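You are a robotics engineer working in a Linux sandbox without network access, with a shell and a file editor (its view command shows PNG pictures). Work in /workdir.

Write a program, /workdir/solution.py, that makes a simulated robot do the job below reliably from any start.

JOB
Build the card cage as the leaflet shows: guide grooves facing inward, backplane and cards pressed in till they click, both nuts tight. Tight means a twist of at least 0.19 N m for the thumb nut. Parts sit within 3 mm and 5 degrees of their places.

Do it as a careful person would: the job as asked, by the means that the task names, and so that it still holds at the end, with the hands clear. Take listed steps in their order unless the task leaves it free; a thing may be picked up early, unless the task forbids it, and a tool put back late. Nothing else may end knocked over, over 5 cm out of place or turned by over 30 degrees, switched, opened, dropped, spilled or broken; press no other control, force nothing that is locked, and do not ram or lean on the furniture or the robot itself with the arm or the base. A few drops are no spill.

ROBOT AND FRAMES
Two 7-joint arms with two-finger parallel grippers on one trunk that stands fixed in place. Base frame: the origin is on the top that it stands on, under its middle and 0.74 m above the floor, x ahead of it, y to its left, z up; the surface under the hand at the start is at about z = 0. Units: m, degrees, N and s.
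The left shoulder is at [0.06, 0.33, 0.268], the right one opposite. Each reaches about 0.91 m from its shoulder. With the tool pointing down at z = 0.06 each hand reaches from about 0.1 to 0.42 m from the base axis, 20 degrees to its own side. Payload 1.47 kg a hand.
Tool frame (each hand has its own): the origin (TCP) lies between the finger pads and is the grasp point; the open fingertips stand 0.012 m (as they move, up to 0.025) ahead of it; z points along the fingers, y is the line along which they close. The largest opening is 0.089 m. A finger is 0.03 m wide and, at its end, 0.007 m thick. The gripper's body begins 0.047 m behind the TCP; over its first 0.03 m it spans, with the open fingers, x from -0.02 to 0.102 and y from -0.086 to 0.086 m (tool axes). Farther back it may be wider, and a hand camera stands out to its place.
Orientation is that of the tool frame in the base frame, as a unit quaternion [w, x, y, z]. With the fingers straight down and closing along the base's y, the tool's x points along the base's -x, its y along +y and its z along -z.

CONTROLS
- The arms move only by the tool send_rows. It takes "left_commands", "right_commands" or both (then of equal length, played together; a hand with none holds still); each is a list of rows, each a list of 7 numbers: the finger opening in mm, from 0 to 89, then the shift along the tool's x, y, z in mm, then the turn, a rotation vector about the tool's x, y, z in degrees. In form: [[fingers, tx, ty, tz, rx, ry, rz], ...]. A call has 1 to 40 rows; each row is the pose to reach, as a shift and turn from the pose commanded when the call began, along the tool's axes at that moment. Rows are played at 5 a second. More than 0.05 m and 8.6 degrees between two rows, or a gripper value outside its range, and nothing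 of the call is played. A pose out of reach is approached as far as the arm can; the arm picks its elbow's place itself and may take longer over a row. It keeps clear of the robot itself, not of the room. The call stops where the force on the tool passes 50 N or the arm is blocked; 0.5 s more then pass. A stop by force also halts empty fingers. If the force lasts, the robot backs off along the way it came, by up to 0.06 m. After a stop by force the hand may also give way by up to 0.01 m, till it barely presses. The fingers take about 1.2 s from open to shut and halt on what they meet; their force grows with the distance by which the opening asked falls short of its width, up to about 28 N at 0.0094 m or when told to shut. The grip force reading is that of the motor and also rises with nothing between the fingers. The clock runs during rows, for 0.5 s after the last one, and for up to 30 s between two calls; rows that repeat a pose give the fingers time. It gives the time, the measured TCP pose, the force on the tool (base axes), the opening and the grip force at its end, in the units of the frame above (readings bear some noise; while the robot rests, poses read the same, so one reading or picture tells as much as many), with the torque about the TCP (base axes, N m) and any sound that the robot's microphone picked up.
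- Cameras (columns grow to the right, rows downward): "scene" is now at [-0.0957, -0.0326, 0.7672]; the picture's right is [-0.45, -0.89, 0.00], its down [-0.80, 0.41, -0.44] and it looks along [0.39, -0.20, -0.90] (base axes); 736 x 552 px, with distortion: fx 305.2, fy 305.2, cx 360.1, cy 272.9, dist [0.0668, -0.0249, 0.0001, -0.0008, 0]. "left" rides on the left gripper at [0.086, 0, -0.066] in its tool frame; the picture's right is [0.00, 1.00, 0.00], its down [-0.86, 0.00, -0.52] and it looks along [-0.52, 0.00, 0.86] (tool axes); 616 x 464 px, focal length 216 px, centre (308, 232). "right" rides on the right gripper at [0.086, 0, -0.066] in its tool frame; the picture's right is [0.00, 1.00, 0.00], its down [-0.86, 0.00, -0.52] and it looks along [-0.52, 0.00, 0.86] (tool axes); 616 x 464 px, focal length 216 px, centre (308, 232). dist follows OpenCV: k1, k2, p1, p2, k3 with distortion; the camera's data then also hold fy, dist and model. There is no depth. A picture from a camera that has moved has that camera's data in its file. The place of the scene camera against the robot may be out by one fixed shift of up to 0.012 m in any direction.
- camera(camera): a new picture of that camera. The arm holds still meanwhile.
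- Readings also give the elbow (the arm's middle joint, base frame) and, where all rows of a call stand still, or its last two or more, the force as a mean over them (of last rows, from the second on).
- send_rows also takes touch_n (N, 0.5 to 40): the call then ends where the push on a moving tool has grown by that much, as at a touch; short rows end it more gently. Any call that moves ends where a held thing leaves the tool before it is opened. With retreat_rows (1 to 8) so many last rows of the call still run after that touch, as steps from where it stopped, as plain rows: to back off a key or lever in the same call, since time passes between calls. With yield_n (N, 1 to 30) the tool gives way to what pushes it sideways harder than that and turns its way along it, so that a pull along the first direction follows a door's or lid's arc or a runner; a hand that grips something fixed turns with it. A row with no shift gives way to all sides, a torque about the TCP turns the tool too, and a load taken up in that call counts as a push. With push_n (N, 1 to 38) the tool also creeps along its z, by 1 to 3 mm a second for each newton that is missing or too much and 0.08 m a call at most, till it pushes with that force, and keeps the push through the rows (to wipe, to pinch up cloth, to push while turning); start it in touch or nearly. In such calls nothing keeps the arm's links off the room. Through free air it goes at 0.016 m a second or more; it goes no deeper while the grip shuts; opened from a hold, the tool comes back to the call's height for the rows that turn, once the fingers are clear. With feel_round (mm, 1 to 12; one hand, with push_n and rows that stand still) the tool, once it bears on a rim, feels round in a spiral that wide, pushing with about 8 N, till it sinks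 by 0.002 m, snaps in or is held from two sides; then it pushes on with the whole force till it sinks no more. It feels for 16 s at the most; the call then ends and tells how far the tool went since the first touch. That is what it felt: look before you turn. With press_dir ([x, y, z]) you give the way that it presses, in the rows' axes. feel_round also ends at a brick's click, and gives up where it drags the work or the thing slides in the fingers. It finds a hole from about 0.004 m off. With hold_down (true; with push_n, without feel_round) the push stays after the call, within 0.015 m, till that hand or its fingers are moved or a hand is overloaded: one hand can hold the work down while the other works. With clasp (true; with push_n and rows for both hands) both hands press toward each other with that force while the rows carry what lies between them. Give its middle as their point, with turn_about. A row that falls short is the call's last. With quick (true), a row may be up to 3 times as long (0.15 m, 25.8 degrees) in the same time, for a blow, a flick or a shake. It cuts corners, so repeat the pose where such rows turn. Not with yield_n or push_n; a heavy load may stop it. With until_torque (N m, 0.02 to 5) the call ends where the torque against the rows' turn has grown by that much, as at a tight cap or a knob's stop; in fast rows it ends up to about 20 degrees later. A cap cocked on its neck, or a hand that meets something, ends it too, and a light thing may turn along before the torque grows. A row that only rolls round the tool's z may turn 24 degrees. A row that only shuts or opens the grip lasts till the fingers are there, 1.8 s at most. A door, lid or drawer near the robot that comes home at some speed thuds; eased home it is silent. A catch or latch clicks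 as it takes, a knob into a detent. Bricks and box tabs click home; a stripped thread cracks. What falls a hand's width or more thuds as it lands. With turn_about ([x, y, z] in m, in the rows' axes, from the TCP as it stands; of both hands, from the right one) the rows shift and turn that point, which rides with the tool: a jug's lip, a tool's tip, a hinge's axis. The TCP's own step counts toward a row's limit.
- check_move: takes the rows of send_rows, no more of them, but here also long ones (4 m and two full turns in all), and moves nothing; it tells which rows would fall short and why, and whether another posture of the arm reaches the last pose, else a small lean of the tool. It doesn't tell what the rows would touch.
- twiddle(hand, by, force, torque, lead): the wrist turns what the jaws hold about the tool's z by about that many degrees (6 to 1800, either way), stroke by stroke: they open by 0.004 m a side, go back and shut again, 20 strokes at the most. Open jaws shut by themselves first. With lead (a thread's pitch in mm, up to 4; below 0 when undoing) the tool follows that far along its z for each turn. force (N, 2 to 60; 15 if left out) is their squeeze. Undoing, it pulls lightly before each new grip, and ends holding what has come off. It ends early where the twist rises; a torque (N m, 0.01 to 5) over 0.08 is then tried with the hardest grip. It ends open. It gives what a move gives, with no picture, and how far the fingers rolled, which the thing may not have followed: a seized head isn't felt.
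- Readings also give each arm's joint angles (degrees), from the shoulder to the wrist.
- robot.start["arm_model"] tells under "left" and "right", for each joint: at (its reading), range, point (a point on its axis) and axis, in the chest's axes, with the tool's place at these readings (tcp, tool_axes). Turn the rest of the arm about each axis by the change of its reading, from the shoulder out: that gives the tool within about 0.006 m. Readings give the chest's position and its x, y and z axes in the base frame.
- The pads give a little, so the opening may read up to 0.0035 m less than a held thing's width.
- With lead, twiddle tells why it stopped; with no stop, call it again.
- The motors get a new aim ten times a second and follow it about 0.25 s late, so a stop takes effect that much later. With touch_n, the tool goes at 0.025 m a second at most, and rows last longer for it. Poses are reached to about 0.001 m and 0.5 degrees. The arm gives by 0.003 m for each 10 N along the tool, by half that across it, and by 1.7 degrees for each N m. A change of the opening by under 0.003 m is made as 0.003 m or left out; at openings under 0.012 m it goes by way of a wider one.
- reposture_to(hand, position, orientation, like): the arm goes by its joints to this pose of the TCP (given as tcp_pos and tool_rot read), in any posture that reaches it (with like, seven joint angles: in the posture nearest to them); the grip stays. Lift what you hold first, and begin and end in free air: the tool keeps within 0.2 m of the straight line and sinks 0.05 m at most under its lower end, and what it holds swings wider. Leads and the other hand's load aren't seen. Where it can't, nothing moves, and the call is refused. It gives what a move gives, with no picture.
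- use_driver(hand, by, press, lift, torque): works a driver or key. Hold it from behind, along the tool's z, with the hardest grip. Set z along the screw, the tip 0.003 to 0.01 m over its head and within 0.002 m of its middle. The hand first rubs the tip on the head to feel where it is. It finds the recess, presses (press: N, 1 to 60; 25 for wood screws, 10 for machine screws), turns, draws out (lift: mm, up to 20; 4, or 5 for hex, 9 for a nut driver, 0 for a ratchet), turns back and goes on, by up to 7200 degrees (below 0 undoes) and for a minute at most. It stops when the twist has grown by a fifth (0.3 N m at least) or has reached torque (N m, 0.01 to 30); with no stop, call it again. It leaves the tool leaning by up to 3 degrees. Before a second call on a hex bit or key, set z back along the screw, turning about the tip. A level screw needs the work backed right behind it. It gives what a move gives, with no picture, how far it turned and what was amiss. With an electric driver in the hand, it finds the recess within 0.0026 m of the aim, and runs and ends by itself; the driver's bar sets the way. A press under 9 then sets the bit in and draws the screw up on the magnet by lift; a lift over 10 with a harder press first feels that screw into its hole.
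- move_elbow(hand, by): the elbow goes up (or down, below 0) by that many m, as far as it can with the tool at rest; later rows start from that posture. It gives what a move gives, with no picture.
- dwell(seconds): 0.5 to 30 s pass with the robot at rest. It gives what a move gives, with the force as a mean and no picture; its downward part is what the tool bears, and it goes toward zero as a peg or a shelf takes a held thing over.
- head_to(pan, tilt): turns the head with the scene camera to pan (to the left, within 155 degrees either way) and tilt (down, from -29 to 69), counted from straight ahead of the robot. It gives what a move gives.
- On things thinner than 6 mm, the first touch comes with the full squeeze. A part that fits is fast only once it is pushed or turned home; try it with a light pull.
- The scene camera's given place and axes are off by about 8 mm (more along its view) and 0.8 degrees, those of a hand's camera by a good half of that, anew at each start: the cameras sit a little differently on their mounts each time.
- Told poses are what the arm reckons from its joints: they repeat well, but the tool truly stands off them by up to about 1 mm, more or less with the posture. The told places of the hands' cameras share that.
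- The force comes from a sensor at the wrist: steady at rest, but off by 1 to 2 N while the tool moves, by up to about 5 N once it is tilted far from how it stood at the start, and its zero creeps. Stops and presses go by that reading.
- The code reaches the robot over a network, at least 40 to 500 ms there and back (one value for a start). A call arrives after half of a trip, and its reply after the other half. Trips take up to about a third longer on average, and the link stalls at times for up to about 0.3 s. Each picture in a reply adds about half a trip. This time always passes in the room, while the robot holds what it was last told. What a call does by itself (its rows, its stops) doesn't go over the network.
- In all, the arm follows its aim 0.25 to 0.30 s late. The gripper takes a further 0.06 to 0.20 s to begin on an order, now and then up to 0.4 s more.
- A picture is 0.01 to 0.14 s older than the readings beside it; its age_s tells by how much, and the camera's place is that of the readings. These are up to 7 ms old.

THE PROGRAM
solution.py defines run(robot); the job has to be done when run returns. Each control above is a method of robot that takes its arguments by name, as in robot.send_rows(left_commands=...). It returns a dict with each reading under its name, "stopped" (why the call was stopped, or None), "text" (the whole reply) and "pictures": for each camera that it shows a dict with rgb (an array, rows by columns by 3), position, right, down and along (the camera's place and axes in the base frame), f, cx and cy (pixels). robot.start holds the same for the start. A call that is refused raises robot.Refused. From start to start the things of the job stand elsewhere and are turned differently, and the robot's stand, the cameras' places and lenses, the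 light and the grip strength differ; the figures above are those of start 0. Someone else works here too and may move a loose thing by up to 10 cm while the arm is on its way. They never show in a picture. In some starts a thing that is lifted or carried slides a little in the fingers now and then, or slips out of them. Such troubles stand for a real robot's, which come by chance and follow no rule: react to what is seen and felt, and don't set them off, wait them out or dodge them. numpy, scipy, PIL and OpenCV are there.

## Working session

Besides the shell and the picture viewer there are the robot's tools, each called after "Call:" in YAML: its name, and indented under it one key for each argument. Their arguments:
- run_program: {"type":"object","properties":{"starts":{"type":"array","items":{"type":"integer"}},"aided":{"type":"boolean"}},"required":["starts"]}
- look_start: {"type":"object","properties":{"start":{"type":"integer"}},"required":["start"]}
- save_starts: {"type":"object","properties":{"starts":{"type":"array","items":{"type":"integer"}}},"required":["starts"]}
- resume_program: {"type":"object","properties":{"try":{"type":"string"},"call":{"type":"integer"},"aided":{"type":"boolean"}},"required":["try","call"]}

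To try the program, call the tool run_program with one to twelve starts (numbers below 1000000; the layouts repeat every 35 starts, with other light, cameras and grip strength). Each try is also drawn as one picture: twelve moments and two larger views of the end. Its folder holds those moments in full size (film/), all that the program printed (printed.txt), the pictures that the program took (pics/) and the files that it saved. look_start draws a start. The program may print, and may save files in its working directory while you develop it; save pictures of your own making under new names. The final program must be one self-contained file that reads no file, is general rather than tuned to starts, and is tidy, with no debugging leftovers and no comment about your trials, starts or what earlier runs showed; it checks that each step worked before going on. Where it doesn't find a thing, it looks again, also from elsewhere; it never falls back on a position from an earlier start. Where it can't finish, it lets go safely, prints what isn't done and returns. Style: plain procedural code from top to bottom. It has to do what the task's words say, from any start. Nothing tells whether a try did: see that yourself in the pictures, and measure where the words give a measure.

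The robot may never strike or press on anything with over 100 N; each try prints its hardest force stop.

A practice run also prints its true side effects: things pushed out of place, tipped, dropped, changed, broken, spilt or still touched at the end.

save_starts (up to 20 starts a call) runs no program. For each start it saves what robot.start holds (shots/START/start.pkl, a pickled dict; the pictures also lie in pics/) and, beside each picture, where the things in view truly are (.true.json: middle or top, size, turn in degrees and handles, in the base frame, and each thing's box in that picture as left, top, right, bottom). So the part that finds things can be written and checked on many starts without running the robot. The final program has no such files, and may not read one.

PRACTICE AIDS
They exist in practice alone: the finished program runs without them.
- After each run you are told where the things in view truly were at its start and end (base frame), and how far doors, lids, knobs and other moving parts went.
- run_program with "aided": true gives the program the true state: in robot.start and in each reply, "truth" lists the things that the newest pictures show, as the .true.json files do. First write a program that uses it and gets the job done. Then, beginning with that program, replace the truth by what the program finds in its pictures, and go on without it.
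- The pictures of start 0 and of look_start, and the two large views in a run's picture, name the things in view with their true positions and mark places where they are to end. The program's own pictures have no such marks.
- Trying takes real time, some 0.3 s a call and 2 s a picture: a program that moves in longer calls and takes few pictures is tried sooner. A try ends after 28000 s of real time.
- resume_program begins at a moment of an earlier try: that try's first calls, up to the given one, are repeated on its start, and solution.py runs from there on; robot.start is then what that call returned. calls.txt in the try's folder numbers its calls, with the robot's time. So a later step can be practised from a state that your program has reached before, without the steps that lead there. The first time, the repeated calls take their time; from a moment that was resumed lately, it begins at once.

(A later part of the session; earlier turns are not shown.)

```bash
cd /workdir && cat src/g_plan.py src/h_move.py src/i_know.py src/j_work.py
```

```text
# ---------------------------------------------------------------- choosing grips and ways
# For each kind of part, where it can be held: the place of the fingertips (x, y, z), the heading of the hand,
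# the part's width there, and what speaks against that grip.

HOLDS = {'backplane': [(x, y, 3.6, 90, 12.2, 2 if abs(x) < 40 else 45) for x, (y, _) in zip(SLOTS, CONNECTORS)],
         'guide': [(0, 0, 67, 90, 14, 0), (0, 0, 67, 0, 12, 12)],
         'card': [(0, 0, 83.6, 90, 12.6, 0), (0, 0, 83.6, 0, 33.5, 25)],
         'bar': [(0, y, 3.5, 90, 16, abs(y) / 2) for y in (0, -40, 40, -82, 82)],
         'nut': [(0, 0, 3, 90, 24.8, 0)]}
LEANS = (0, -10, 10, -20, 20, -30, 30, -45, -55)
CLEARANCE = 14.0
CRUISE = 150.0
BERTH = {'trunk': 4, 'leaflet': 10, 'sheet': 10}


def kind(name):
    return next(word for word in name.split() if word in HOLDS)


def load_of(hand):
    return next((name for name in things if things[name]['base'] == hand), None)


def obstacles(*ignored):
    """All that a hand must keep clear of."""
    parts = [blocks(pose(), box(0, 0, -50, 0, 4000, 4000)[None])]
    for name in things:
        if name not in ignored and 'column' not in name:
            frames, halves = solids([name])
            parts.append((frames, halves + BERTH.get(name, 0)))
    return joined(parts)


def hand_blocks(gap, name=None, grip=None):
    """The gripper, with some room round all but its pads, and the part in that grip, in the tool frame."""
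    frames, halves = blocks(pose(), gripper_boxes(gap))
    parts = [(frames, halves + np.array([5, 5, 3, 0, 2, 2, 0, 2, 2])[:, None])]
    return joined(parts + ([blocks(inv(grip), things[name]['shape']['boxes'])] if name else []))


def raised(T, hand_parts, floor=CRUISE):
    """The pose lifted till all of the hand and its load is above the floor."""
    frames = T @ hand_parts[0]
    lowest = (frames[:, 2, 3] - (abs(frames[:, 2, :3]) * hand_parts[1]).sum(1)).min()
    return moved(T, (0, 0, max(floor - lowest, 0)))


def meets_column(hand, T, parts):
    """Whether the hand's parts come too near a column; that of the other arm has its bulky joints on top."""
    frames, heights = T @ parts[0], np.arange(0, 340, 12.0)
    for side in HANDS:
        axis = np.c_[np.tile(SHOULDER[side][:2], (len(heights), 1)), heights]
        inside = np.einsum('nki,nij->nkj', axis - frames[:, None, :3, 3], frames[:, :3, :3])
        distance = np.linalg.norm(np.maximum(abs(inside) - parts[1][:, None], 0), axis=2)
        if (distance < np.where((heights > 150) & (side != hand), 104, 72)).any():
            return True
    return False


def strain(hand, T, gap, room, name=None, grip=None):
    """How hard it is for the arm to come straight down to the pose; infinite where it can't."""
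    gripper, loaded = hand_blocks(gap), hand_blocks(gap, name, grip)
    top, worst = raised(T, loaded), 0.0
    for share in (0, 1, 0.25, 0.5, 0.75):
        U = moved(T, share * (top[:3, 3] - T[:3, 3]))
        joints = posture(hand, U)
        if joints is None or meets_column(hand, U, gripper):
            return np.inf
        if overlap((U @ gripper[0], gripper[1]), room, 0.8 + 6 * (share == 1)):
            return np.inf
        distance = bearing(hand, U)[0]
        worst = max(worst, abs(joints[2]) / 3 + abs(joints[6]) / 30 + max(270 - distance, distance - 560, 0) / 10)
    return worst


def grips_of(name):
    """The tool poses in the part's frame by which it can be held: (cost, pose, width), the easiest first."""
    grips = []
    for x, y, z, heading, width, cost in HOLDS[kind(name)]:
        for lean in LEANS:
            for turn in (0, 180):
                G = downward(x, y, 0, heading + turn, lean) @ pose(np.clip(-0.3 * lean, -9, 9), 0, -fingertip(width))
                corners = carry(G, [(side * 15, 0, fingertip(width)) for side in (1, -1)])
                grips.append((cost + abs(lean), moved(G, (0, 0, z - corners[:, 2].min())), width))
    return sorted(grips, key=lambda grip: grip[0])


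def alike(name, T):
    """The poses in which the part lies just as at T."""
    return [T @ pose(rz=turn) for turn in range(0, 360, max(things[name]['symmetry'], 30))]


def plan(name, goals, lift=0.0):
    """The easiest way to bring the part to one of the goals: (cost, hand, part's pose, grip, goal), or None.

    lift is how far above the goal the hand lets go.
    """
    room, best = obstacles(name), None
    for cost, grip, width in grips_of(name):
        if best and cost > best[0]:
            break
        opening = width + CLEARANCE
        for hand in HANDS:
            take, T = min(((strain(hand, T @ grip, opening, room, name, grip), T) for T in alike(name, where(name))),
                          key=lambda choice: choice[0])
            for goal in goals if take < np.inf else []:
                give = strain(hand, moved(goal @ grip, (0, 0, lift)), opening, room, name, grip)
                total = cost + take + give + 6 * (hand in state['parked'])
                if total < (best[0] if best else np.inf):
                    best = total, hand, T, grip, goal, width
    return best


def plan_relay(name, goals, lift, is_bare):
    """A way to lay the part down on a bare spot of the mat from which it can go on to the goals, or None."""
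    before, room, boxes = dict(things[name]), obstacles(name), things[name]['shape']['boxes']
    room = room[0][1:], room[1][1:]
    stops = [pose(x, y, 0, rz=turn) for x in range(130, 471, 40) for y in range(-280, 281, 40)
             for turn in range(0, min(things[name]['symmetry'], 180), 45)]
    stops = [T for T in stops if not overlap(blocks(T, boxes), room, 30) and is_bare(T)]
    stops.sort(key=lambda T: max(bearing(hand, T)[0] for hand in HANDS) + np.linalg.norm(T[:2, 3] - (330, 0)))
    choices = []
    for T in stops[:24]:
        first = plan(name, alike(name, T) + [T @ pose(rz=180)])
        if first:
            put(name, first[4])
            second = plan(name, goals, lift)
            things[name].update(before)
            choices += [(first[0] + second[0], *first[1:])] if second else []
        if len(choices) == 3:
            break
    return min(choices, key=lambda choice: choice[0], default=None)


def seats(name):
    """The poses in the cage's frame at which a part may end."""
    if name == 'backplane':
        return [pose(z=14)]
    if name == 'bar':
        return [pose(0, 30, 103, rz=turn) for turn in (90, -90)]
    if name in CARDS:
        return [pose(SLOTS[CARDS.index(name)], 0, 21)]
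    if name in NUTS:
        return alike(name, pose(*STUDS[NUTS.index(name)], 115))
    count = sum(things[guide]['base'] == 'cage' for guide in GUIDES if guide != name)
    return [pose(rz=180 * (count // 4)) @ pose(SLOTS[count % 4], 52, 9)]


# ---------------------------------------------------------------- moving the arms
# Poses count as the cameras tell them; an arm's own readings and commands differ from these by its bias.
# Whatever goes amiss raises a RuntimeError, upon which the step is tried anew.

SIDE = {'left': 1, 'right': -1}
HIGH = 330.0


def reading(hand):
    T = np.eye(4)
    T[:3, :3] = Rotation.from_quat(np.roll(state['reply'][hand + '_tool_rot'], -1)).as_matrix()
    T[:3, 3] = np.array(state['reply'][hand + '_tcp_pos']) * 1000
    return T


def sensed(hand, what):
    return np.array(state['reply'][f'{hand}_{what}'], float)


def gap_of(hand):
    return 1000 * float(sensed(hand, 'finger_gap'))


def aim_of(hand):
    return moved(state['aim'][hand], state['bias'][hand])


def note_reply(reply):
    state['reply'] = reply
    state['clicks'] += 'snap' in reply['text']
    for hand in HANDS:
        state['tool'][hand] = moved(reading(hand), state['bias'][hand])


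def use(control, **arguments):
    """Uses a control that moves the robot; returns why it was stopped, or ''."""
    try:
        note_reply(getattr(state['robot'], control)(**arguments))
    except state['robot'].Refused as refusal:
        raise RuntimeError(f'{control} was refused: {refusal}')
    return state['reply']['stopped'] or ''


def look(hand):
    view = make_view(hand, state['robot'].camera(camera=hand)['pictures'][hand], gap_of(hand))
    state['offsets'][hand].append(view['tool'][:3, 3] - reading(hand)[:3, 3])
    state['bias'][hand] = np.mean(state['offsets'][hand][-10:], 0)
    state['tool'][hand] = view['tool']
    return view


def move(hand, *way, gap=None, rests=0, turn=8.0, touch=None):
    """Takes the tool along straight lines through these poses; tells whether a touch (N) stopped it."""
    state['gap'][hand] = state['gap'][hand] if gap is None else gap
    start = state['aim'][hand]
    path = [start]
    for T in way:
        corner, change = path[-1], twist(inv(path[-1]) @ moved(T, -state['bias'][hand]))
        count = int(max(np.linalg.norm(change[:3]) / 45, np.linalg.norm(change[3:]) / turn)) + 1
        path += [corner @ pose(*change * (k + 1) / count) for k in range(count)]
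    rows = [[float(state['gap'][hand]), *twist(inv(start) @ T).tolist()] for T in path[len(way) > 0:] + path[-1:] * rests]
    stop = use('send_rows', **{hand + '_commands': rows}, **({'touch_n': touch} if touch else {}))
    short = 'out of reach' in state['reply']['text']
    state['aim'][hand] = reading(hand) if stop or short else path[-1]
    if short or (stop and not (touch and 'changed' in stop)):
        raise RuntimeError(stop or f'the {hand} arm does not reach')
    return bool(stop)


def swing(hand, T):
    """Takes the tool to the pose by the arm's joints."""
    joints, goal = posture(hand, T), moved(T, -state['bias'][hand])
    if joints is None:
        raise RuntimeError(f'the {hand} arm does not reach')
    stop = use('reposture_to', hand=hand, position=(goal[:3, 3] / 1000).tolist(), like=joints.tolist(),
               orientation=np.roll(Rotation.from_matrix(goal[:3, :3]).as_quat(), 1).tolist())
    state['aim'][hand] = reading(hand) if stop else goal
    if stop:
        raise RuntimeError(stop)


def loaded_hand(hand):
    name = load_of(hand)
    return hand_blocks(gap_of(hand), name, name and inv(things[name]['pose']))


def rise(hand, gap=None):
    """Lifts the hand straight up, gently at first, to where it can travel."""
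    start = aim_of(hand)
    height = raised(start, loaded_hand(hand))[2, 3] - start[2, 3]
    if height > 1 or gap is not None:
        move(hand, *[moved(start, (0, 0, z)) for z in (4, 12, 26) if z < height], moved(start, (0, 0, height)), gap=gap)


def is_passable(hand, way):
    parts, room, joints = loaded_hand(hand), obstacles(load_of(hand)), sensed(hand, 'joint angles')
    for T in way:
        start, joints = joints, posture(hand, T)
        if joints is None:
            return False
        for share in np.linspace(0, 1, 3 + int(abs(joints - start).max() / 4))[1:-1]:
            U = tool_at(hand, start + share * (joints - start))
            if overlap((U @ parts[0], parts[1]), room, 5) or meets_column(hand, U, parts):
                return False
    return True


def travel(hand, T):
    """Brings the hand through free air to the pose: directly, or else over higher ground."""
    start = aim_of(hand)
    if np.linalg.norm(twist(inv(start) @ T)) < 15:
        move(hand, T, rests=1)
        return
    above = [upright(hand, np.clip(bearing(hand, U)[0], 260, 420), bearing(hand, U)[1], HIGH + 40) for U in (start, T)]
    ways = [[T]] + [[moved(U, (0, 0, z)) for U in (start, T)] + [T] for z in (40, 90)]
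    ways += [[above[0], T], [above[1], T], above + [T]]
    for U in next((way for way in ways if is_passable(hand, way)), ways[-1]):
        swing(hand, U)


def park(hand):
    """Draws the arm in and puts it away on its own side."""
    travel(hand, upright(hand, 210, bearing(hand, aim_of(hand))[1], HIGH))
    swing(hand, upright(hand, 210, 105 * SIDE[hand], HIGH))
    swing(hand, upright(hand, 380, 105 * SIDE[hand], HIGH))
    state['parked'].add(hand)


def go(hand, T):
    """Brings the hand to the pose, with the other arm out of its way."""
    for other in HANDS:
        if other != hand and other not in state['parked']:
            park(other)
    if hand in state['parked']:
        swing(hand, upright(hand, 210, 105 * SIDE[hand], HIGH))
        swing(hand, upright(hand, 210, bearing(hand, T)[1], HIGH))
        state['parked'].remove(hand)
    travel(hand, T)


# ---------------------------------------------------------------- keeping track of things

def is_known(name):
    return where(name)[2, 3] > NOWHERE[2, 3] / 2


def is_near(A, B, shift, turn):
    change = twist(inv(A) @ B)
    return np.linalg.norm(change[:3]) < shift and np.linalg.norm(change[3:]) < turn


def name_cards(views):
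    """Tells the cards in the rack apart by the colours of their handles."""
    corner = where('rack')[:2, 3] - 25 * CELL
    maps = colour_maps(views, [(colour, 99) for colour in COLOURS], corner, (51, 51), joined([]))
    handles = carry(where('rack'), [(x, y, 0) for x in RACK_SLOTS for y in (-10, 0, 10)])
    i, j = np.rint((handles[:, :2] - corner) / CELL).astype(int).T
    for name, slot in zip(CARDS, linear_sum_assignment(-maps[:, j, i].reshape(4, 4, 3).sum(2))[1]):
        things[name]['pose'] = pose(RACK_SLOTS[slot], 0, 4)


def look_round(hand, distance, direction, rolls):
    views = []
    for roll in rolls:
        go(hand, upright(hand, distance, direction, HIGH, roll))
        views.append(look(hand))
    return views


def seek(names, views=()):
    """Looks down from above the places that are known till the things are found."""
    views = list(views)
    places = [where(other) for other in [*names, 'rack', 'holder', 'cage'] if is_known(other)]
    for name in names:
        put(name, NOWHERE)
    for T in places + [upright(hand, 300, direction, 0) for hand in HANDS for direction in (0, -70 * SIDE[hand])]:
        hand = min(HANDS, key=lambda side: bearing(side, T)[0] + 100 * (side in state['parked']))
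        distance, direction = bearing(hand, T)
        views += look_round(hand, np.clip(distance, 250, 520), direction, (-120, 0, 120))
        if all([is_known(name) or find(name, views[-9:]) for name in names]):
            return views
    raise RuntimeError('not found: ' + ', '.join(name for name in names if not is_known(name)))


def survey():
    """Looks round with each hand, learns how its camera sits, and finds all the things."""
    views = {}
    for hand in HANDS[::-1]:
        views[hand] = look_round(hand, 300, -37 * SIDE[hand], range(-150, 151, 60))
        calibrate(views[hand], [])
    both = views['left'] + views['right']
    found = [name for name in ('rack', 'holder', 'cage', 'backplane') if find(name, both, least=0.3)]
    for hand in HANDS:
        calibrate(views[hand], found)
    for name in found:
        put(name, NOWHERE)
    missing = [name for name in ('rack', 'holder', 'cage', 'backplane', 'leaflet', 'bar', *NUTS) if not find(name, both)]
    _log('survey: missing', missing, 'mounts', [twist(state['mount'][hand]) for hand in HANDS])
    missing = [name for name in missing if name != 'leaflet']
    name_cards(seek(missing, both) if missing else both)


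def refit(name, view, shift):
    """Corrects the place of a thing that stands on the bench, known to about that shift; returns the match."""
    T = where(name)
    put(name, pose(*T[:2, 3], 0, rz=yaw_of(T)))
    match = fit([(name, view)], {name: (shift, shift, 0.8, 0, 0, 0.4 * shift)}, search=shift > 2)
    _log('   refit', name, round(match, 2), twist(inv(T) @ where(name)), _error(name))
    if match < 0.5:
        put(name, T)
    return match


def refit_rider(name, view, spreads):
    """Corrects the pose of a part against the thing in which it stands; returns the match."""
    T = where(name)
    match = fit([(name, view)], {name: spreads}, search=max(spreads) > 2)
    _log('   rider', name, round(match, 2), twist(inv(T) @ where(name)), _error(name))
    return match


def refit_load(hand, view):
    """Corrects how the part sits in the hand: it can slide and tip between the pads."""
    name = load_of(hand)
    things['pads'] = {'shape': shape([], np.zeros((0, 2, 3))), 'pose': pose(z=15), 'base': hand}
    put(name, where(name), 'pads')
    match = fit([('pads', view)], {'pads': (0.7, 0.3, 0.7, 0.2, 0.7, 0.2)}, search=False)
    _log('   load', name, round(match, 2), twist(pose(z=-15) @ things['pads']['pose']), _error(name))
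    put(name, where(name), hand)
    del things['pads']
    return match


def is_in_place(name, view):
    """Looks whether a loose thing still lies where it was; if it does not, finds where it has gone."""
    T = where(name)
    if (name == 'bar' or refit(name, view, 4) < 0.55) and not find(name, [view], T[:2, 3], (130, 130)):
        if refit(name, view, 4) < 0.5:
            rise(view['hand'])
            seek([name])
            return False
    step = things[name]['symmetry']
    put(name, where(name) @ pose(rz=step * round(wrap(yaw_of(T) - yaw_of(where(name))) / step)))
    return is_near(T, where(name), 10, 6)


# ---------------------------------------------------------------- the steps of the job
# For each kind of part: its height; how far above its seat it meets the cage; how far above the seat it is
# let down to; and how far above that it may come to rest and yet be in.

FITS = {'backplane': (15, 13, -1, 5), 'guide': (88, 18, -2, 4.5), 'card': (97, 67, -1, 5),
        'bar': (12, 25, 13.5, 4), 'nut': (14, 13, 3, 7)}
NUDGES = ((0, 0), (0, 0), (0, 1), (0, -1), (1, 0), (-1, 0), (1.3, 1.3), (-1.3, -1.3), (1.3, -1.3), (-1.3, 1.3))


def check_grip(hand, width):
    if not width - 3.5 < gap_of(hand) < width + 2.5:
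        raise RuntimeError(f'the {hand} hand has no proper hold')


def take(hand, name, grip, width):
    """Comes down on the part from above, grips it and lifts it."""
    base, top = things[name]['base'], FITS[kind(name)][0]
    hover = top + 12 - carry(grip, [(x, 0, fingertip(width)) for x in (-15, 15)])[:, 2].min()
    above = raised(where(name) @ grip, hand_blocks(width + CLEARANCE))
    move(hand, above, gap=width + CLEARANCE)
    move(hand, moved(where(name) @ grip, (0, 0, hover)), rests=1)
    view = look(hand)
    if refit(base or name, view, 3) < 0.5 or (base and refit_rider(name, view, (0.5, 0.5, 0.3, 0.3, 0.3, 0.5)) < 0.4):
        raise RuntimeError(f'the {name} is not where it was')
    T = where(name) @ grip
    if move(hand, moved(T, (0, 0, hover - 4)), T, rests=1, touch=5):
        raise RuntimeError(f'the fingers met something at the {name}')
    x, _, z, _, tip, _ = twist(inv(where(hand)) @ T)
    move(hand, gap=0)
    check_grip(hand, width)
    things[name].update(base=hand, pose=pose(x, 0, z, 0, tip, 0) @ inv(grip))
    rise(hand)
    check_grip(hand, width)


def tool_for(hand, T):
    """The pose of the tool that brings its load to this pose."""
    return T @ inv(things[load_of(hand)]['pose'])


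def way_in(name, height):
    """The poses, counted from its seat, through which a part goes in; a card goes one corner first."""
    if kind(name) != 'card':
        return [pose(z=height + 5)]
    corner = pose(0, 50, 9)
    steps = ((-1.6, 4, 4), (-1.6, -4, 4), (0.9, -4, 4), (0.9, -5, 2), (0.9, -6, 0), (0, -10, 0))
    return [pose(0, y, height + z) @ corner @ pose(rx=-tilt) @ inv(corner) for y, z, tilt in steps]


def let_in(hand, name, seat):
    """Lines the part up over its seat and lets it down, trying a little to the sides where it catches."""
    _, entry, depth, slack = FITS[kind(name)]
    for nudge in NUDGES:
        move(hand, tool_for(hand, where('cage') @ seat @ pose(z=entry + 11)), rests=2)
        view = look(hand)
        if refit('cage', view, 1.5) < 0.5:
            raise RuntimeError('the cage is not where it was')
        refit_load(hand, view)
        state['tare'] = sensed(hand, 'wrist_force')
        goal = where('cage') @ seat @ pose(*nudge)
        move(hand, *[tool_for(hand, goal @ T) for T in way_in(name, entry) + [pose(z=depth)]], touch=3.5)
        for _ in range(2):
            height = (inv(goal) @ where(name))[2, 3]
            if depth + slack < height < entry - 3.5:
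                move(hand, tool_for(hand, goal @ pose(z=depth)), touch=7)
        _log('   let in', name, nudge, twist(inv(goal) @ where(name)))
        if (inv(goal) @ where(name))[2, 3] < depth + slack:
            return
        move(hand, moved(aim_of(hand), (0, 0, 4)))
    raise RuntimeError(f'the {name} does not go in')


def press(hand, name):
    """Pushes the part down ever harder, giving way sideways, till it clicks."""
    start = aim_of(hand)
    for push in (10, 18, 24, 29, 34, 38, 42):
        if state['clicks'] == 0:
            x, y, z = sensed(hand, 'wrist_force') - state['tare']
            move(hand, moved(aim_of(hand), (0.15 * x, 0.15 * y, (z - push) / 2.7)), rests=2)
    move(hand, moved(start, where(hand)[:3, 3] - start[:3, 3]))
    if state['clicks'] == 0:
        raise RuntimeError(f'the {name} does not click')


def install(name):
    """Fetches the part and puts it into its seat in the cage."""
    places = seats(name)
    for _ in range(4):
        way = plan(name, [where('cage') @ T for T in places], max(FITS[kind(name)][2], 0))
        if way is None:
            raise RuntimeError(f'no hand can bring the {name} to its seat')
        cost, hand, T, grip, goal, width = way
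        _log('PLAN', name, hand, round(cost), twist(grip), bearing(hand, T), bearing(hand, goal))
        put(name, T, things[name]['base'])
        go(hand, raised(T @ grip, hand_blocks(width + CLEARANCE)))
        if things[name]['base'] or is_in_place(name, look(hand)):
            break
    seat = inv(where('cage')) @ goal
    take(hand, name, grip, width)
    for _ in range(4):
        go(hand, raised(tool_for(hand, where('cage') @ seat), loaded_hand(hand)))
        check_grip(hand, width)
        if is_in_place('cage', look(hand)):
            break
    move(hand, raised(tool_for(hand, where('cage') @ seat), loaded_hand(hand)))
    state['clicks'] = 0
    let_in(hand, name, seat)
    if kind(name) in ('backplane', 'card'):
        press(hand, name)
    move(hand, gap=width + CLEARANCE)
    things[name].update(base='cage', pose=seat @ pose(z=6.5 * (name in NUTS)))
    move(hand, moved(aim_of(hand), (0, 0, 6)), moved(aim_of(hand), (0, 0, 34)), rests=1)
    view = look(hand)
    refit('cage', view, 1.5)
    seated = things[name]['pose']
    match = refit_rider(name, view, (1, 1, 1, 0.7, 0.7, 0.7))
    things[name]['pose'] = seated
    rise(hand)


def plan_twist(name):
    """The hand and pose from which the nut can be turned through a whole stroke."""
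    room, (x, y, z) = obstacles(name), where(name)[:3, 3]
    choices = []
    for hand in HANDS:
        for roll in range(-160, 11, 10):
            T = downward(x, y, z + 3 + fingertip(25), bearing(hand, where(name))[1] + 180 - roll)
            cost = max(strain(hand, T @ pose(rz=turn), 39, room) for turn in range(0, 151, 30))
            choices.append((cost + 10 * (hand in state['parked']), hand, T))
    return min(choices, key=lambda choice: choice[0])


def tighten(name):
    """Turns the nut down till the twist rises."""
    cost, hand, T = plan_twist(name)
    _log('TWIST', name, hand, cost, bearing(hand, T))
    if cost == np.inf:
        raise RuntimeError(f'no hand can turn the {name}')
    grip = inv(where(name)) @ T
    go(hand, raised(T, hand_blocks(39)))
    move(hand, moved(T, (0, 0, 30)), gap=39, rests=2)
    if refit('cage', look(hand), 3) < 0.5:
        raise RuntimeError('the cage is not where it was')
    T = where(name) @ grip
    if move(hand, moved(T, (0, 0, 24)), T, touch=5):
        raise RuntimeError(f'the fingers met something at the {name}')
    for _ in range(4):
        start = sensed(hand, 'joint angles')[6]
        stop = use('twiddle', hand=hand, by=1800, lead=1.0, torque=0.28)
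        state['aim'][hand] = reading(hand)
        things[name]['pose'][2, 3] += (where(hand) @ inv(grip))[2, 3] - where(name)[2, 3]
        _log('   nut height', things[name]['pose'][2, 3])
        if stop:
            break
        back = (start - sensed(hand, 'joint angles')[6]) * MIRROR[hand][6]
        move(hand, aim_of(hand) @ pose(rz=back / 2), aim_of(hand) @ pose(rz=back), gap=39, turn=20)
        move(hand, where(name) @ grip)
    move(hand, gap=39)
    rise(hand)
    refit('cage', look(hand), 3)
    if 'torque' not in stop:
        raise RuntimeError(f'the {name} does not get tight')


def begin(robot):
    list_things()
    state.update(robot=robot, clicks=0, parked=set(), tool={}, offsets={hand: [] for hand in HANDS},
                 mount={hand: np.eye(4) for hand in HANDS}, bias={hand: np.zeros(3) for hand in HANDS})
    note_reply(robot.start)
    state.update(aim={hand: reading(hand) for hand in HANDS}, gap={hand: 89 for hand in HANDS})
    for hand in HANDS:
        move(hand, moved(aim_of(hand), (0, 0, max(HIGH - aim_of(hand)[2, 3], 0))))
    survey()


def run(robot):
    begin(robot)
    for name in ['backplane', *GUIDES, *CARDS, 'bar', *NUTS]:
        if things[name]['base'] == 'cage':
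            continue
        _snap(name)
        install(name)
        if name in NUTS:
            tighten(name)
```

```bash
cd /workdir && cat dev/tap.py dev/vt.py dev/t_resid.py dev/t_bundle.py build.py; cat /tmp/r2.py
```

```text
# ================================================================ development tap (not part of the final program)
import pickle as _pickle, re as _re, traceback as _tb, time as _time
np.set_printoptions(precision=2, suppress=True, linewidth=200)
_LOG = open('log.txt', 'w'); _D = {'truth': None}
def _log(*a):
    _LOG.write(' '.join(str(tuple(round(float(v), 1) for v in x)) if isinstance(x, tuple) and all(np.isscalar(v) and not isinstance(v, str) for v in x) else str(x) for x in a) + '\n'); _LOG.flush()
def _strip(r):
    d = {k: v for k, v in r.items() if k != 'pictures'}
    d['pictures'] = {c: {**{k: v for k, v in p.items() if k != 'rgb'}, 'png': cv2.imencode('.png', p['rgb'])[1]} for c, p in (r.get('pictures') or {}).items() if c != 'scene'}
    return d
def _error(name):
    tr = _D['truth']
    if not tr: return ''
    tr = tr['things'] if isinstance(tr, dict) else tr
    k = 'cage' if name == 'cage' else None if name in ('rack', 'holder') else kind(name)
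    if k is None: return ''
    label, z = {'cage': ('cage chassis', 64), 'guide': ('card guide', 44), 'backplane': ('backplane', 7.5), 'card': (name, 48.5), 'bar': ('hold-down bar', 6), 'nut': ('thumb nut', 7)}[k]
    T = where(name); c = carry(T, (0, 0, z)); ts = [t for t in tr if t['name'] == label]
    if not ts: return '(unseen)'
    t = min(ts, key=lambda t: np.linalg.norm(np.array(t['centre']) * 1000 - c))
    return f"TRUE-EST {((np.array(t['centre']) * 1000 - c) @ T[:3, :3]).round(1)} yaw {wrap(t['yaw'] + 90 * (k == 'bar') - yaw_of(T)):.1f} tilt {t.get('tilt')}"
def _snap(label):
    _log(f'==== {label} at call {state["robot"].n}')
    _pickle.dump(({k: v for k, v in state.items() if k not in ('robot', 'reply')}, {n: {k: v for k, v in t.items() if k != 'shape'} for n, t in things.items()}), open(f'snap_{state["robot"].n}.pkl', 'wb'))
class _Tap:
    def __init__(self, robot):
        self._r = robot; self.start = robot.start; self.Refused = robot.Refused; self.n = _RESUME[1] if _RESUME else 0
        self.f = open('tape.pkl', 'wb'); _pickle.dump(('start', {}, _strip(robot.start)), self.f)
    def __getattr__(self, name):
        def f(**a):
            try:
                r = getattr(self._r, name)(**a)
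            except self.Refused as e:
                _pickle.dump((name, a, str(e)), self.f); self.f.flush(); _log(f'  [{self.n}] {name} REFUSED', e); raise
            self.n += 1
            if r.get('truth') is not None and name == 'camera': _D['truth'] = r['truth']
            d = _strip(r)
            if name == 'camera': d['world'] = {n: (t['base'], t['pose'].copy()) for n, t in things.items()}, dict(state.get('mount', {}))
            _pickle.dump((name, a, d), self.f); self.f.flush()
            h = a.get('hand') or a.get('camera') or ('left' if 'left_commands' in a else 'right')
            if h + '_tcp_pos' in r and name != 'check_move':
                x = ' | '.join(l for l in r['text'].split('\n') if not _re.match(r'(time_s|left_|right_|chest|head pan|left joints|right joints|stops so)', l))
                o = {k: v for k, v in a.items() if k in ('touch_n', 'by', 'torque', 'until_torque', 'push_n')}
                _log(f"  [{self.n}] {r['time_s']:.0f}s {name[:4]} {h[0]} {o or ''} p={np.array(r[h + '_tcp_pos']) * 1000} F={r[h + '_wrist_force']} M={r[h + '_moment']} g={r[h + '_finger_gap'] * 1000:.1f} {('STOP ' + r['stopped'][:90]) if r['stopped'] else ''} {x[:170] if not r['stopped'] else x.replace(r['stopped'], '')[:170]}")
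            else:
                _log(f'  [{self.n}] {name} {h}', r['text'][:200] if name == 'check_move' else '')
            return r
        return f
_run = run
def _resumed(robot):
    st, th = _pickle.load(open(f'/workdir/runs/{_RESUME[0]}/snap_{_RESUME[1]}.pkl', 'rb'))
    list_things(); state.update(st, robot=robot)
    for n, t in th.items(): things.setdefault(n, {}).update(t)
    reply = robot.start if 'left_tcp_pos' in robot.start else robot.dwell(seconds=0.5)
    note_reply(reply)
def run(robot):
    t = _time.process_time()
    if _RESUME: globals()['begin'] = _resumed
    try:
        _run(_Tap(robot))
    except Exception:
        _log(_tb.format_exc()); print(_tb.format_exc()[-300:])
    _log('cpu', _time.process_time() - t)
# offline vision test helpers
from tape import *
import time,os
src(*sorted({os.path.basename(f)[0] for f in glob.glob('/workdir/src/[a-z]_*.py')}),g=globals())
def _error(n): return ''
def _snap(n): pass
LOG=[]
def _log(*a): LOG.append(' '.join(map(str,a)))
from tools_common import things as truth_of
def views_of(d):
    V=[];gap={'left':89,'right':89}
    for n,a,r in read(d):
        if isinstance(r,str): continue
        if n=='camera': V.append(make_view(a['camera'],pic_of(r,a['camera']),gap[a['camera']]))
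        elif 'left_finger_gap' in r: gap={h:r[h+'_finger_gap']*1000 for h in HANDS}
    return V
def reset():
    things.clear(); state.update(mount={h:np.eye(4) for h in HANDS},tool={h:np.eye(4) for h in HANDS})
def add(name,sh,T,base=None): things[name]={'shape':sh,'pose':T,'base':base}
def truth(s):
    tt=truth_of(s); out={}
    P=lambda t:pose(t['centre'][0]*1000,t['centre'][1]*1000,0,rz=t['yaw'])
    g=[t for t in tt if t['name']=='card guide']; out['nuts']=[P(t) for t in tt if t['name']=='thumb nut']
    for t in tt:
        k={'cage chassis':'cage','backplane':'board','hold-down bar':'bar'}.get(t['name'])
        if k: out[k]=P(t)@pose(rz=90*(k=='bar'))
        if t['name']=='blue card': out['rack']=P(t)@pose(-66)
    yaw=g[0]['yaw']; L=np.array([inv(pose(rz=yaw))@P(t) for t in g])[:,:2,3]; out['holder']=pose(rz=yaw)@pose(*(L.max(0)+L.min(0))/2)
    return out
def draw(view,names,s=1,im=None):
    im=cv2.resize(view['rgb'][:,:,::-1],None,fx=s,fy=s,interpolation=cv2.INTER_CUBIC) if im is None else im; allp=[]
    for n in names:
        sm=visible_edges(n,view)
        if not len(sm[0]): continue
        w,o,_,_=trace(view,where(n),sm,2); ok=((w>0)&(abs(o)<0.9)).any(1); px=project(view,carry(inv(eye(view))@where(n),sm[0])); allp.append(px)
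        for u,k in zip(px,ok): cv2.circle(im,tuple(((u+0.5)*s*16-8).astype(int)),10,(0,255,0) if k else (0,0,255),-1,cv2.LINE_AA,4)
    view['px']=np.concatenate(allp) if allp else np.zeros((1,2))
    return im
def crop(view,im,s,m=10):
    lo=np.maximum(view['px'].min(0)-m,0)*s; hi=(view['px'].max(0)+m)*s
    return im[int(lo[1]):int(hi[1]),int(lo[0]):int(hi[0])][::-1,::-1].copy()
def stack(rows):
    rs=[]
    for r in rows:
        H=max(i.shape[0] for i in r); rs.append(np.hstack([cv2.copyMakeBorder(i,0,H-i.shape[0]+3,0,3,0) for i in r]))
    W=max(i.shape[1] for i in rs); return np.vstack([cv2.copyMakeBorder(i,0,0,0,W-i.shape[1],0) for i in rs])
def old_view(f,gap=89):
    d=pickle.load(open(f,'rb')); h={'l':'left','r':'right'}[f.split('v_')[-1][0]]
    d.setdefault('cx',308); d.setdefault('cy',232); return make_view(h,d,gap)
def mount9():
    D=pickle.load(open('/workdir/dev/D9.pkl','rb')); state['mount'].update(left=D['l'].copy(),right=D['r'].copy())
def shots_of(d):
    """(call number, view, world, mounts, truth) for each picture of a run"""
    V=[];gap={'left':89,'right':89};k=0
    for n,a,r in read(d):
        if isinstance(r,str): continue
        if n=='camera':
            h=a['camera']; V.append(dict(n=k,view=make_view(h,pic_of(r,h),gap[h]),world=r['world'][0],mount=r['world'][1],truth=r.get('truth')))
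        elif 'left_finger_gap' in r: gap={h:r[h+'_finger_gap']*1000 for h in HANDS}
        k+=1
    return V
def restore(s):
    if not things: list_things()
    for n,(b,T) in s['world'].items():
        if n in things: things[n].update(base=b,pose=T.copy())
    state.update(mount={h:T.copy() for h,T in s['mount'].items()},tool={h:pose(z=9000) for h in HANDS},parked=set()); state['tool'][s['view']['hand']]=s['view']['tool']
# mean residual (mm, outward +) of every model edge of a thing, over the close views of several runs
import sys; sys.path.insert(0,'/workdir/dev')
from vt import *
from collections import defaultdict
def resid(name,runs,pick,key):
    R=defaultdict(list)
    for d,hand,dm in runs:
        S=[s for s in shots_of(d)[12:] if s['view']['hand']==hand]; things.clear()
        for s in S:
            restore(s); v=s['view']; state['mount'][hand]=state['mount'][hand]@inv(MOUNT)@pose(*dm)@MOUNT
            if not pick(s): continue
            refit(name,v,1.5); T=where(name); put(name,pose(*T[:2,3],0,rz=yaw_of(T))); fit([(name,v)],{name:(1,1,0,0,0,.5)},search=False)
            for m in family(name):
                sm=visible_edges(m,v) if m!=name else None
                if sm is None:
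                    riders={o:things[o]['base'] for o in things if things[o]['base']==name}
                    for o in riders: put(o,where(o),None)
                    sm=visible_edges(m,v)
                    for o in riders: put(o,where(o),name)
                if not len(sm[0]): continue
                w,o,a,_=trace(v,where(m),sm,3); w=w/(1+(o/1.5)**2)**2; k=np.arange(len(w)),w.argmax(1); w,o=w[k],o[k]
                for p,t,ww,oo,aa in zip(sm[0],sm[1],w,o,a):
                    if ww>0.1: R[key(m,p,t)].append((oo,*aa[:3]))
    for k in sorted(R,key=str):
        A=np.array(R[k]); 
        if len(A)<150: continue
        x=np.linalg.solve(A[:,1:].T@A[:,1:]+np.eye(3)*len(A)*0.01,A[:,1:].T@A[:,0])
        print(k,len(A),'mean px',round(np.median(A[:,0]),2),'best shift',x)
runs=[('runs/012_start1','left',(0.4,-.16,0,-.05,-.07,-.06)),('runs/012_start9','left',(0.56,-.1,0,0,-.1,.1)),('runs/012_start6','right',(1.09,-.28,0.8,-.06,-.19,-.1))]
near=lambda n,z:(lambda s:np.linalg.norm(where(n)[:2,3]-s['view']['tool'][:2,3])<90 and s['view']['tool'][2,3]<z)
def key(m,p,t):
    ax=int(abs(t).argmax()); q=p.round(0); q[ax]=0
    if m=='holder' and abs(t).max()<0.999 or abs(p[2]-4.5)<.01: return ('screw',)
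    return (m.split()[-1] if 'card' in m else m.split()[0],'xyz'[ax],*q.tolist())
resid('holder',runs,near('holder',140),key)
resid('rack',runs,near('rack',150),key)
import sys; sys.path.insert(0,'/workdir/dev')
from vt import *
def bundle(S,hand,names,M0,fix_z=False,label=''):
    S=[s for s in S if s['view']['hand']==hand]
    restore(S[-1]); P={n:where(n) for n in names}; M=M0.copy(); items=[]
    last={n:things[n]['pose'].copy() for n in things}
    for s in S:
        if s['world']['cage'][1][2,3]<-100: s=dict(s,world=W0)
        restore(s); state['mount'][hand]=M
        for n in names: put(n,P[n])
        for n in names:
            if np.linalg.norm(P[n][:2,3]-s['view']['tool'][:2,3])<260:
                sm=visible_edges(n,s['view'])
                if len(sm[0])>50: items.append((n,s['view'],sm))
    for it in range(8):
        N=np.zeros((6*len(names)+6,)*2); g=np.zeros(len(N)); state['mount'][hand]=M; ms=[]
        for n,v,sm in items:
            w,o,a,b=trace(v,P[n],sm,4); w=w/(1+(o/(1.2 if it<3 else 0.6))**2)**2; k=np.arange(len(w)),w.argmax(1); w,o=w[k],o[k]
            J=np.zeros((len(w),len(N))); J[:,6*names.index(n):][:,:6]=a; J[:,-6:]=b; N+=J.T@(J*w[:,None]); g+=J.T@(w*o); ms.append(np.mean((w>0)&(abs(o)<0.9)))
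        pr=np.r_[np.tile([0,0,0,1e8,1e8,0],len(names)),np.zeros(6)]+1e-3
        d=np.linalg.solve(N+np.diag(pr),g)
        for k,n in enumerate(names): P[n]=P[n]@pose(*d[6*k:6*k+6])
        M=M@pose(*d[-6:])
    print(label,hand,len(items),'views; mount change (tool axes)',twist(MOUNT@M@inv(M0)@inv(MOUNT)),'cam',twist(inv(M0)@M),{n:twist(P[n])[[0,1,2,5]] for n in names},round(np.mean(ms),2))
    return M
for d,hand in (('runs/012_start1','left'),('runs/012_start9','left'),('runs/012_start6','right')):
    S=shots_of(d); things.clear(); W0=S[12]['world']; M0=S[-1]['mount'][hand]
    S=[s for s in S if not any(b=='cage' for n,(b,T) in s['world'].items() if 'card' in n)]
    bundle(S,hand,['cage','holder'],M0,label=d[-7:])
    bundle(S,hand,['cage'],M0,label=d[-7:])
    bundle(S,hand,['holder'],M0,label=d[-7:])
"""build.py final | dev [run_folder call]"""
import sys,glob,re,py_compile
text=''.join(open(f).read() for f in sorted(glob.glob('/workdir/src/[a-z]_*.py')))
if sys.argv[1]=='final':
    text=''.join(l for l in text.splitlines(True) if not re.match(r'\s*_(log|snap)\(',l))
else:
    text+=f"\n_RESUME = {(sys.argv[2], int(sys.argv[3])) if len(sys.argv)>2 else None}\n"+open('/workdir/dev/tap.py').read()
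open('/workdir/solution.py','w').write(text); py_compile.compile('/workdir/solution.py',doraise=True)
exec(open('/workdir/dev/t_resid.py').read().split("runs=[")[0])
runs=[('runs/012_start1','left',(0.4,-.16,-1.9,-.05,-.07,-.06)),('runs/012_start9','left',(0.56,-.1,-2.0,0,-.1,.1)),('runs/012_start6','right',(1.09,-.28,-1.0,-.06,-.19,-.1))]
near=lambda n,z:(lambda s:np.linalg.norm(where(n)[:2,3]-s['view']['tool'][:2,3])<130 and s['view']['tool'][2,3]<z)
def key(m,p,t):
    if m!='cage': 
        ax=int(abs(t).argmax()); q=p.round(0); q[ax]=0
        if m=='backplane':
            if abs(p[2]-1.6)<.01 and abs(abs(p[0])-84)<4 and abs(p[1]+20)<4: return ('bp hole',)
            if abs(p[2]-13.1)<.01: return ('bp slot',)
            if abs(p[2]-14.6)<.01: return ('bp conn top','xyz'[ax])
            if ax==2 and p[2]>1.6: return ('bp conn side',)
            if abs(p[1]+34)<4 and abs(p[0])<85: return ('bp mark','xyz'[ax])
        return (m.split()[-1] if 'card' in m else m.split()[0],'xyz'[ax],*q.tolist())
    ax='xyz'[int(abs(t).argmax())]; z=round(p[2],1)
    if z==14: return ('standoff',)
    if z==128: return ('studtop',)
    if ax=='z' and z>104: return ('stud',)
    if z in(27,25.2) and abs(p[0])<80:
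        c=np.array([SLOTS[int(np.argmin(abs(np.array(SLOTS)-p[0])))],52*np.sign(p[1])]); return ('socket',z,ax,float(np.sign((p[:2]-c)[1 if ax=='x' else 0]*(np.sign(p[1]) if ax=='x' else 1))))
    if 27.9<z<68.1 and abs(p[1])<60: return ('vent',ax,z if ax!='z' else 0,round(p[0]))
    q=p.round(0); q['xyz'.index(ax)]=0
    return ('cage',ax,*q.tolist())
resid('cage',runs,near('cage',260),key)
# fingers
R=defaultdict(list)
for d,hand,dm in runs:
    S=shots_of(d); things.clear(); restore(S[-1]); state['mount'][hand]=state['mount'][hand]@inv(MOUNT)@pose(*dm)@MOUNT
    V=[s['view'] for s in S[:12] if s['view']['hand']==hand]; f={**V[0],'slopes':slopes_of(np.max([v['rgb'] for v in V],0))}
    things['fingers']={'shape':fingers_shape(f['gap']),'pose':f['tool'],'base':None}; sm=visible_edges('fingers',f)
    w,o,a,_=trace(f,where('fingers'),sm,4); w=w/(1+(o/2.5)**2)**2; k=np.arange(len(w)),w.argmax(1); w,o=w[k],o[k]; G=defaultdict(list)
    for p,t,ww,oo,aa in zip(sm[0],sm[1],w,o,a):
        ax=int(abs(t).argmax()); q=p.round(0); q[ax]=0
        if ww>0.1: G[('xyz'[ax],*q.tolist())].append((oo,*aa[:3]))
    print(d,f['gap']); 
    for k in sorted(G): A=np.array(G[k]); print('  ',k,len(A),np.median(A,0))
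    del things['fingers']
```

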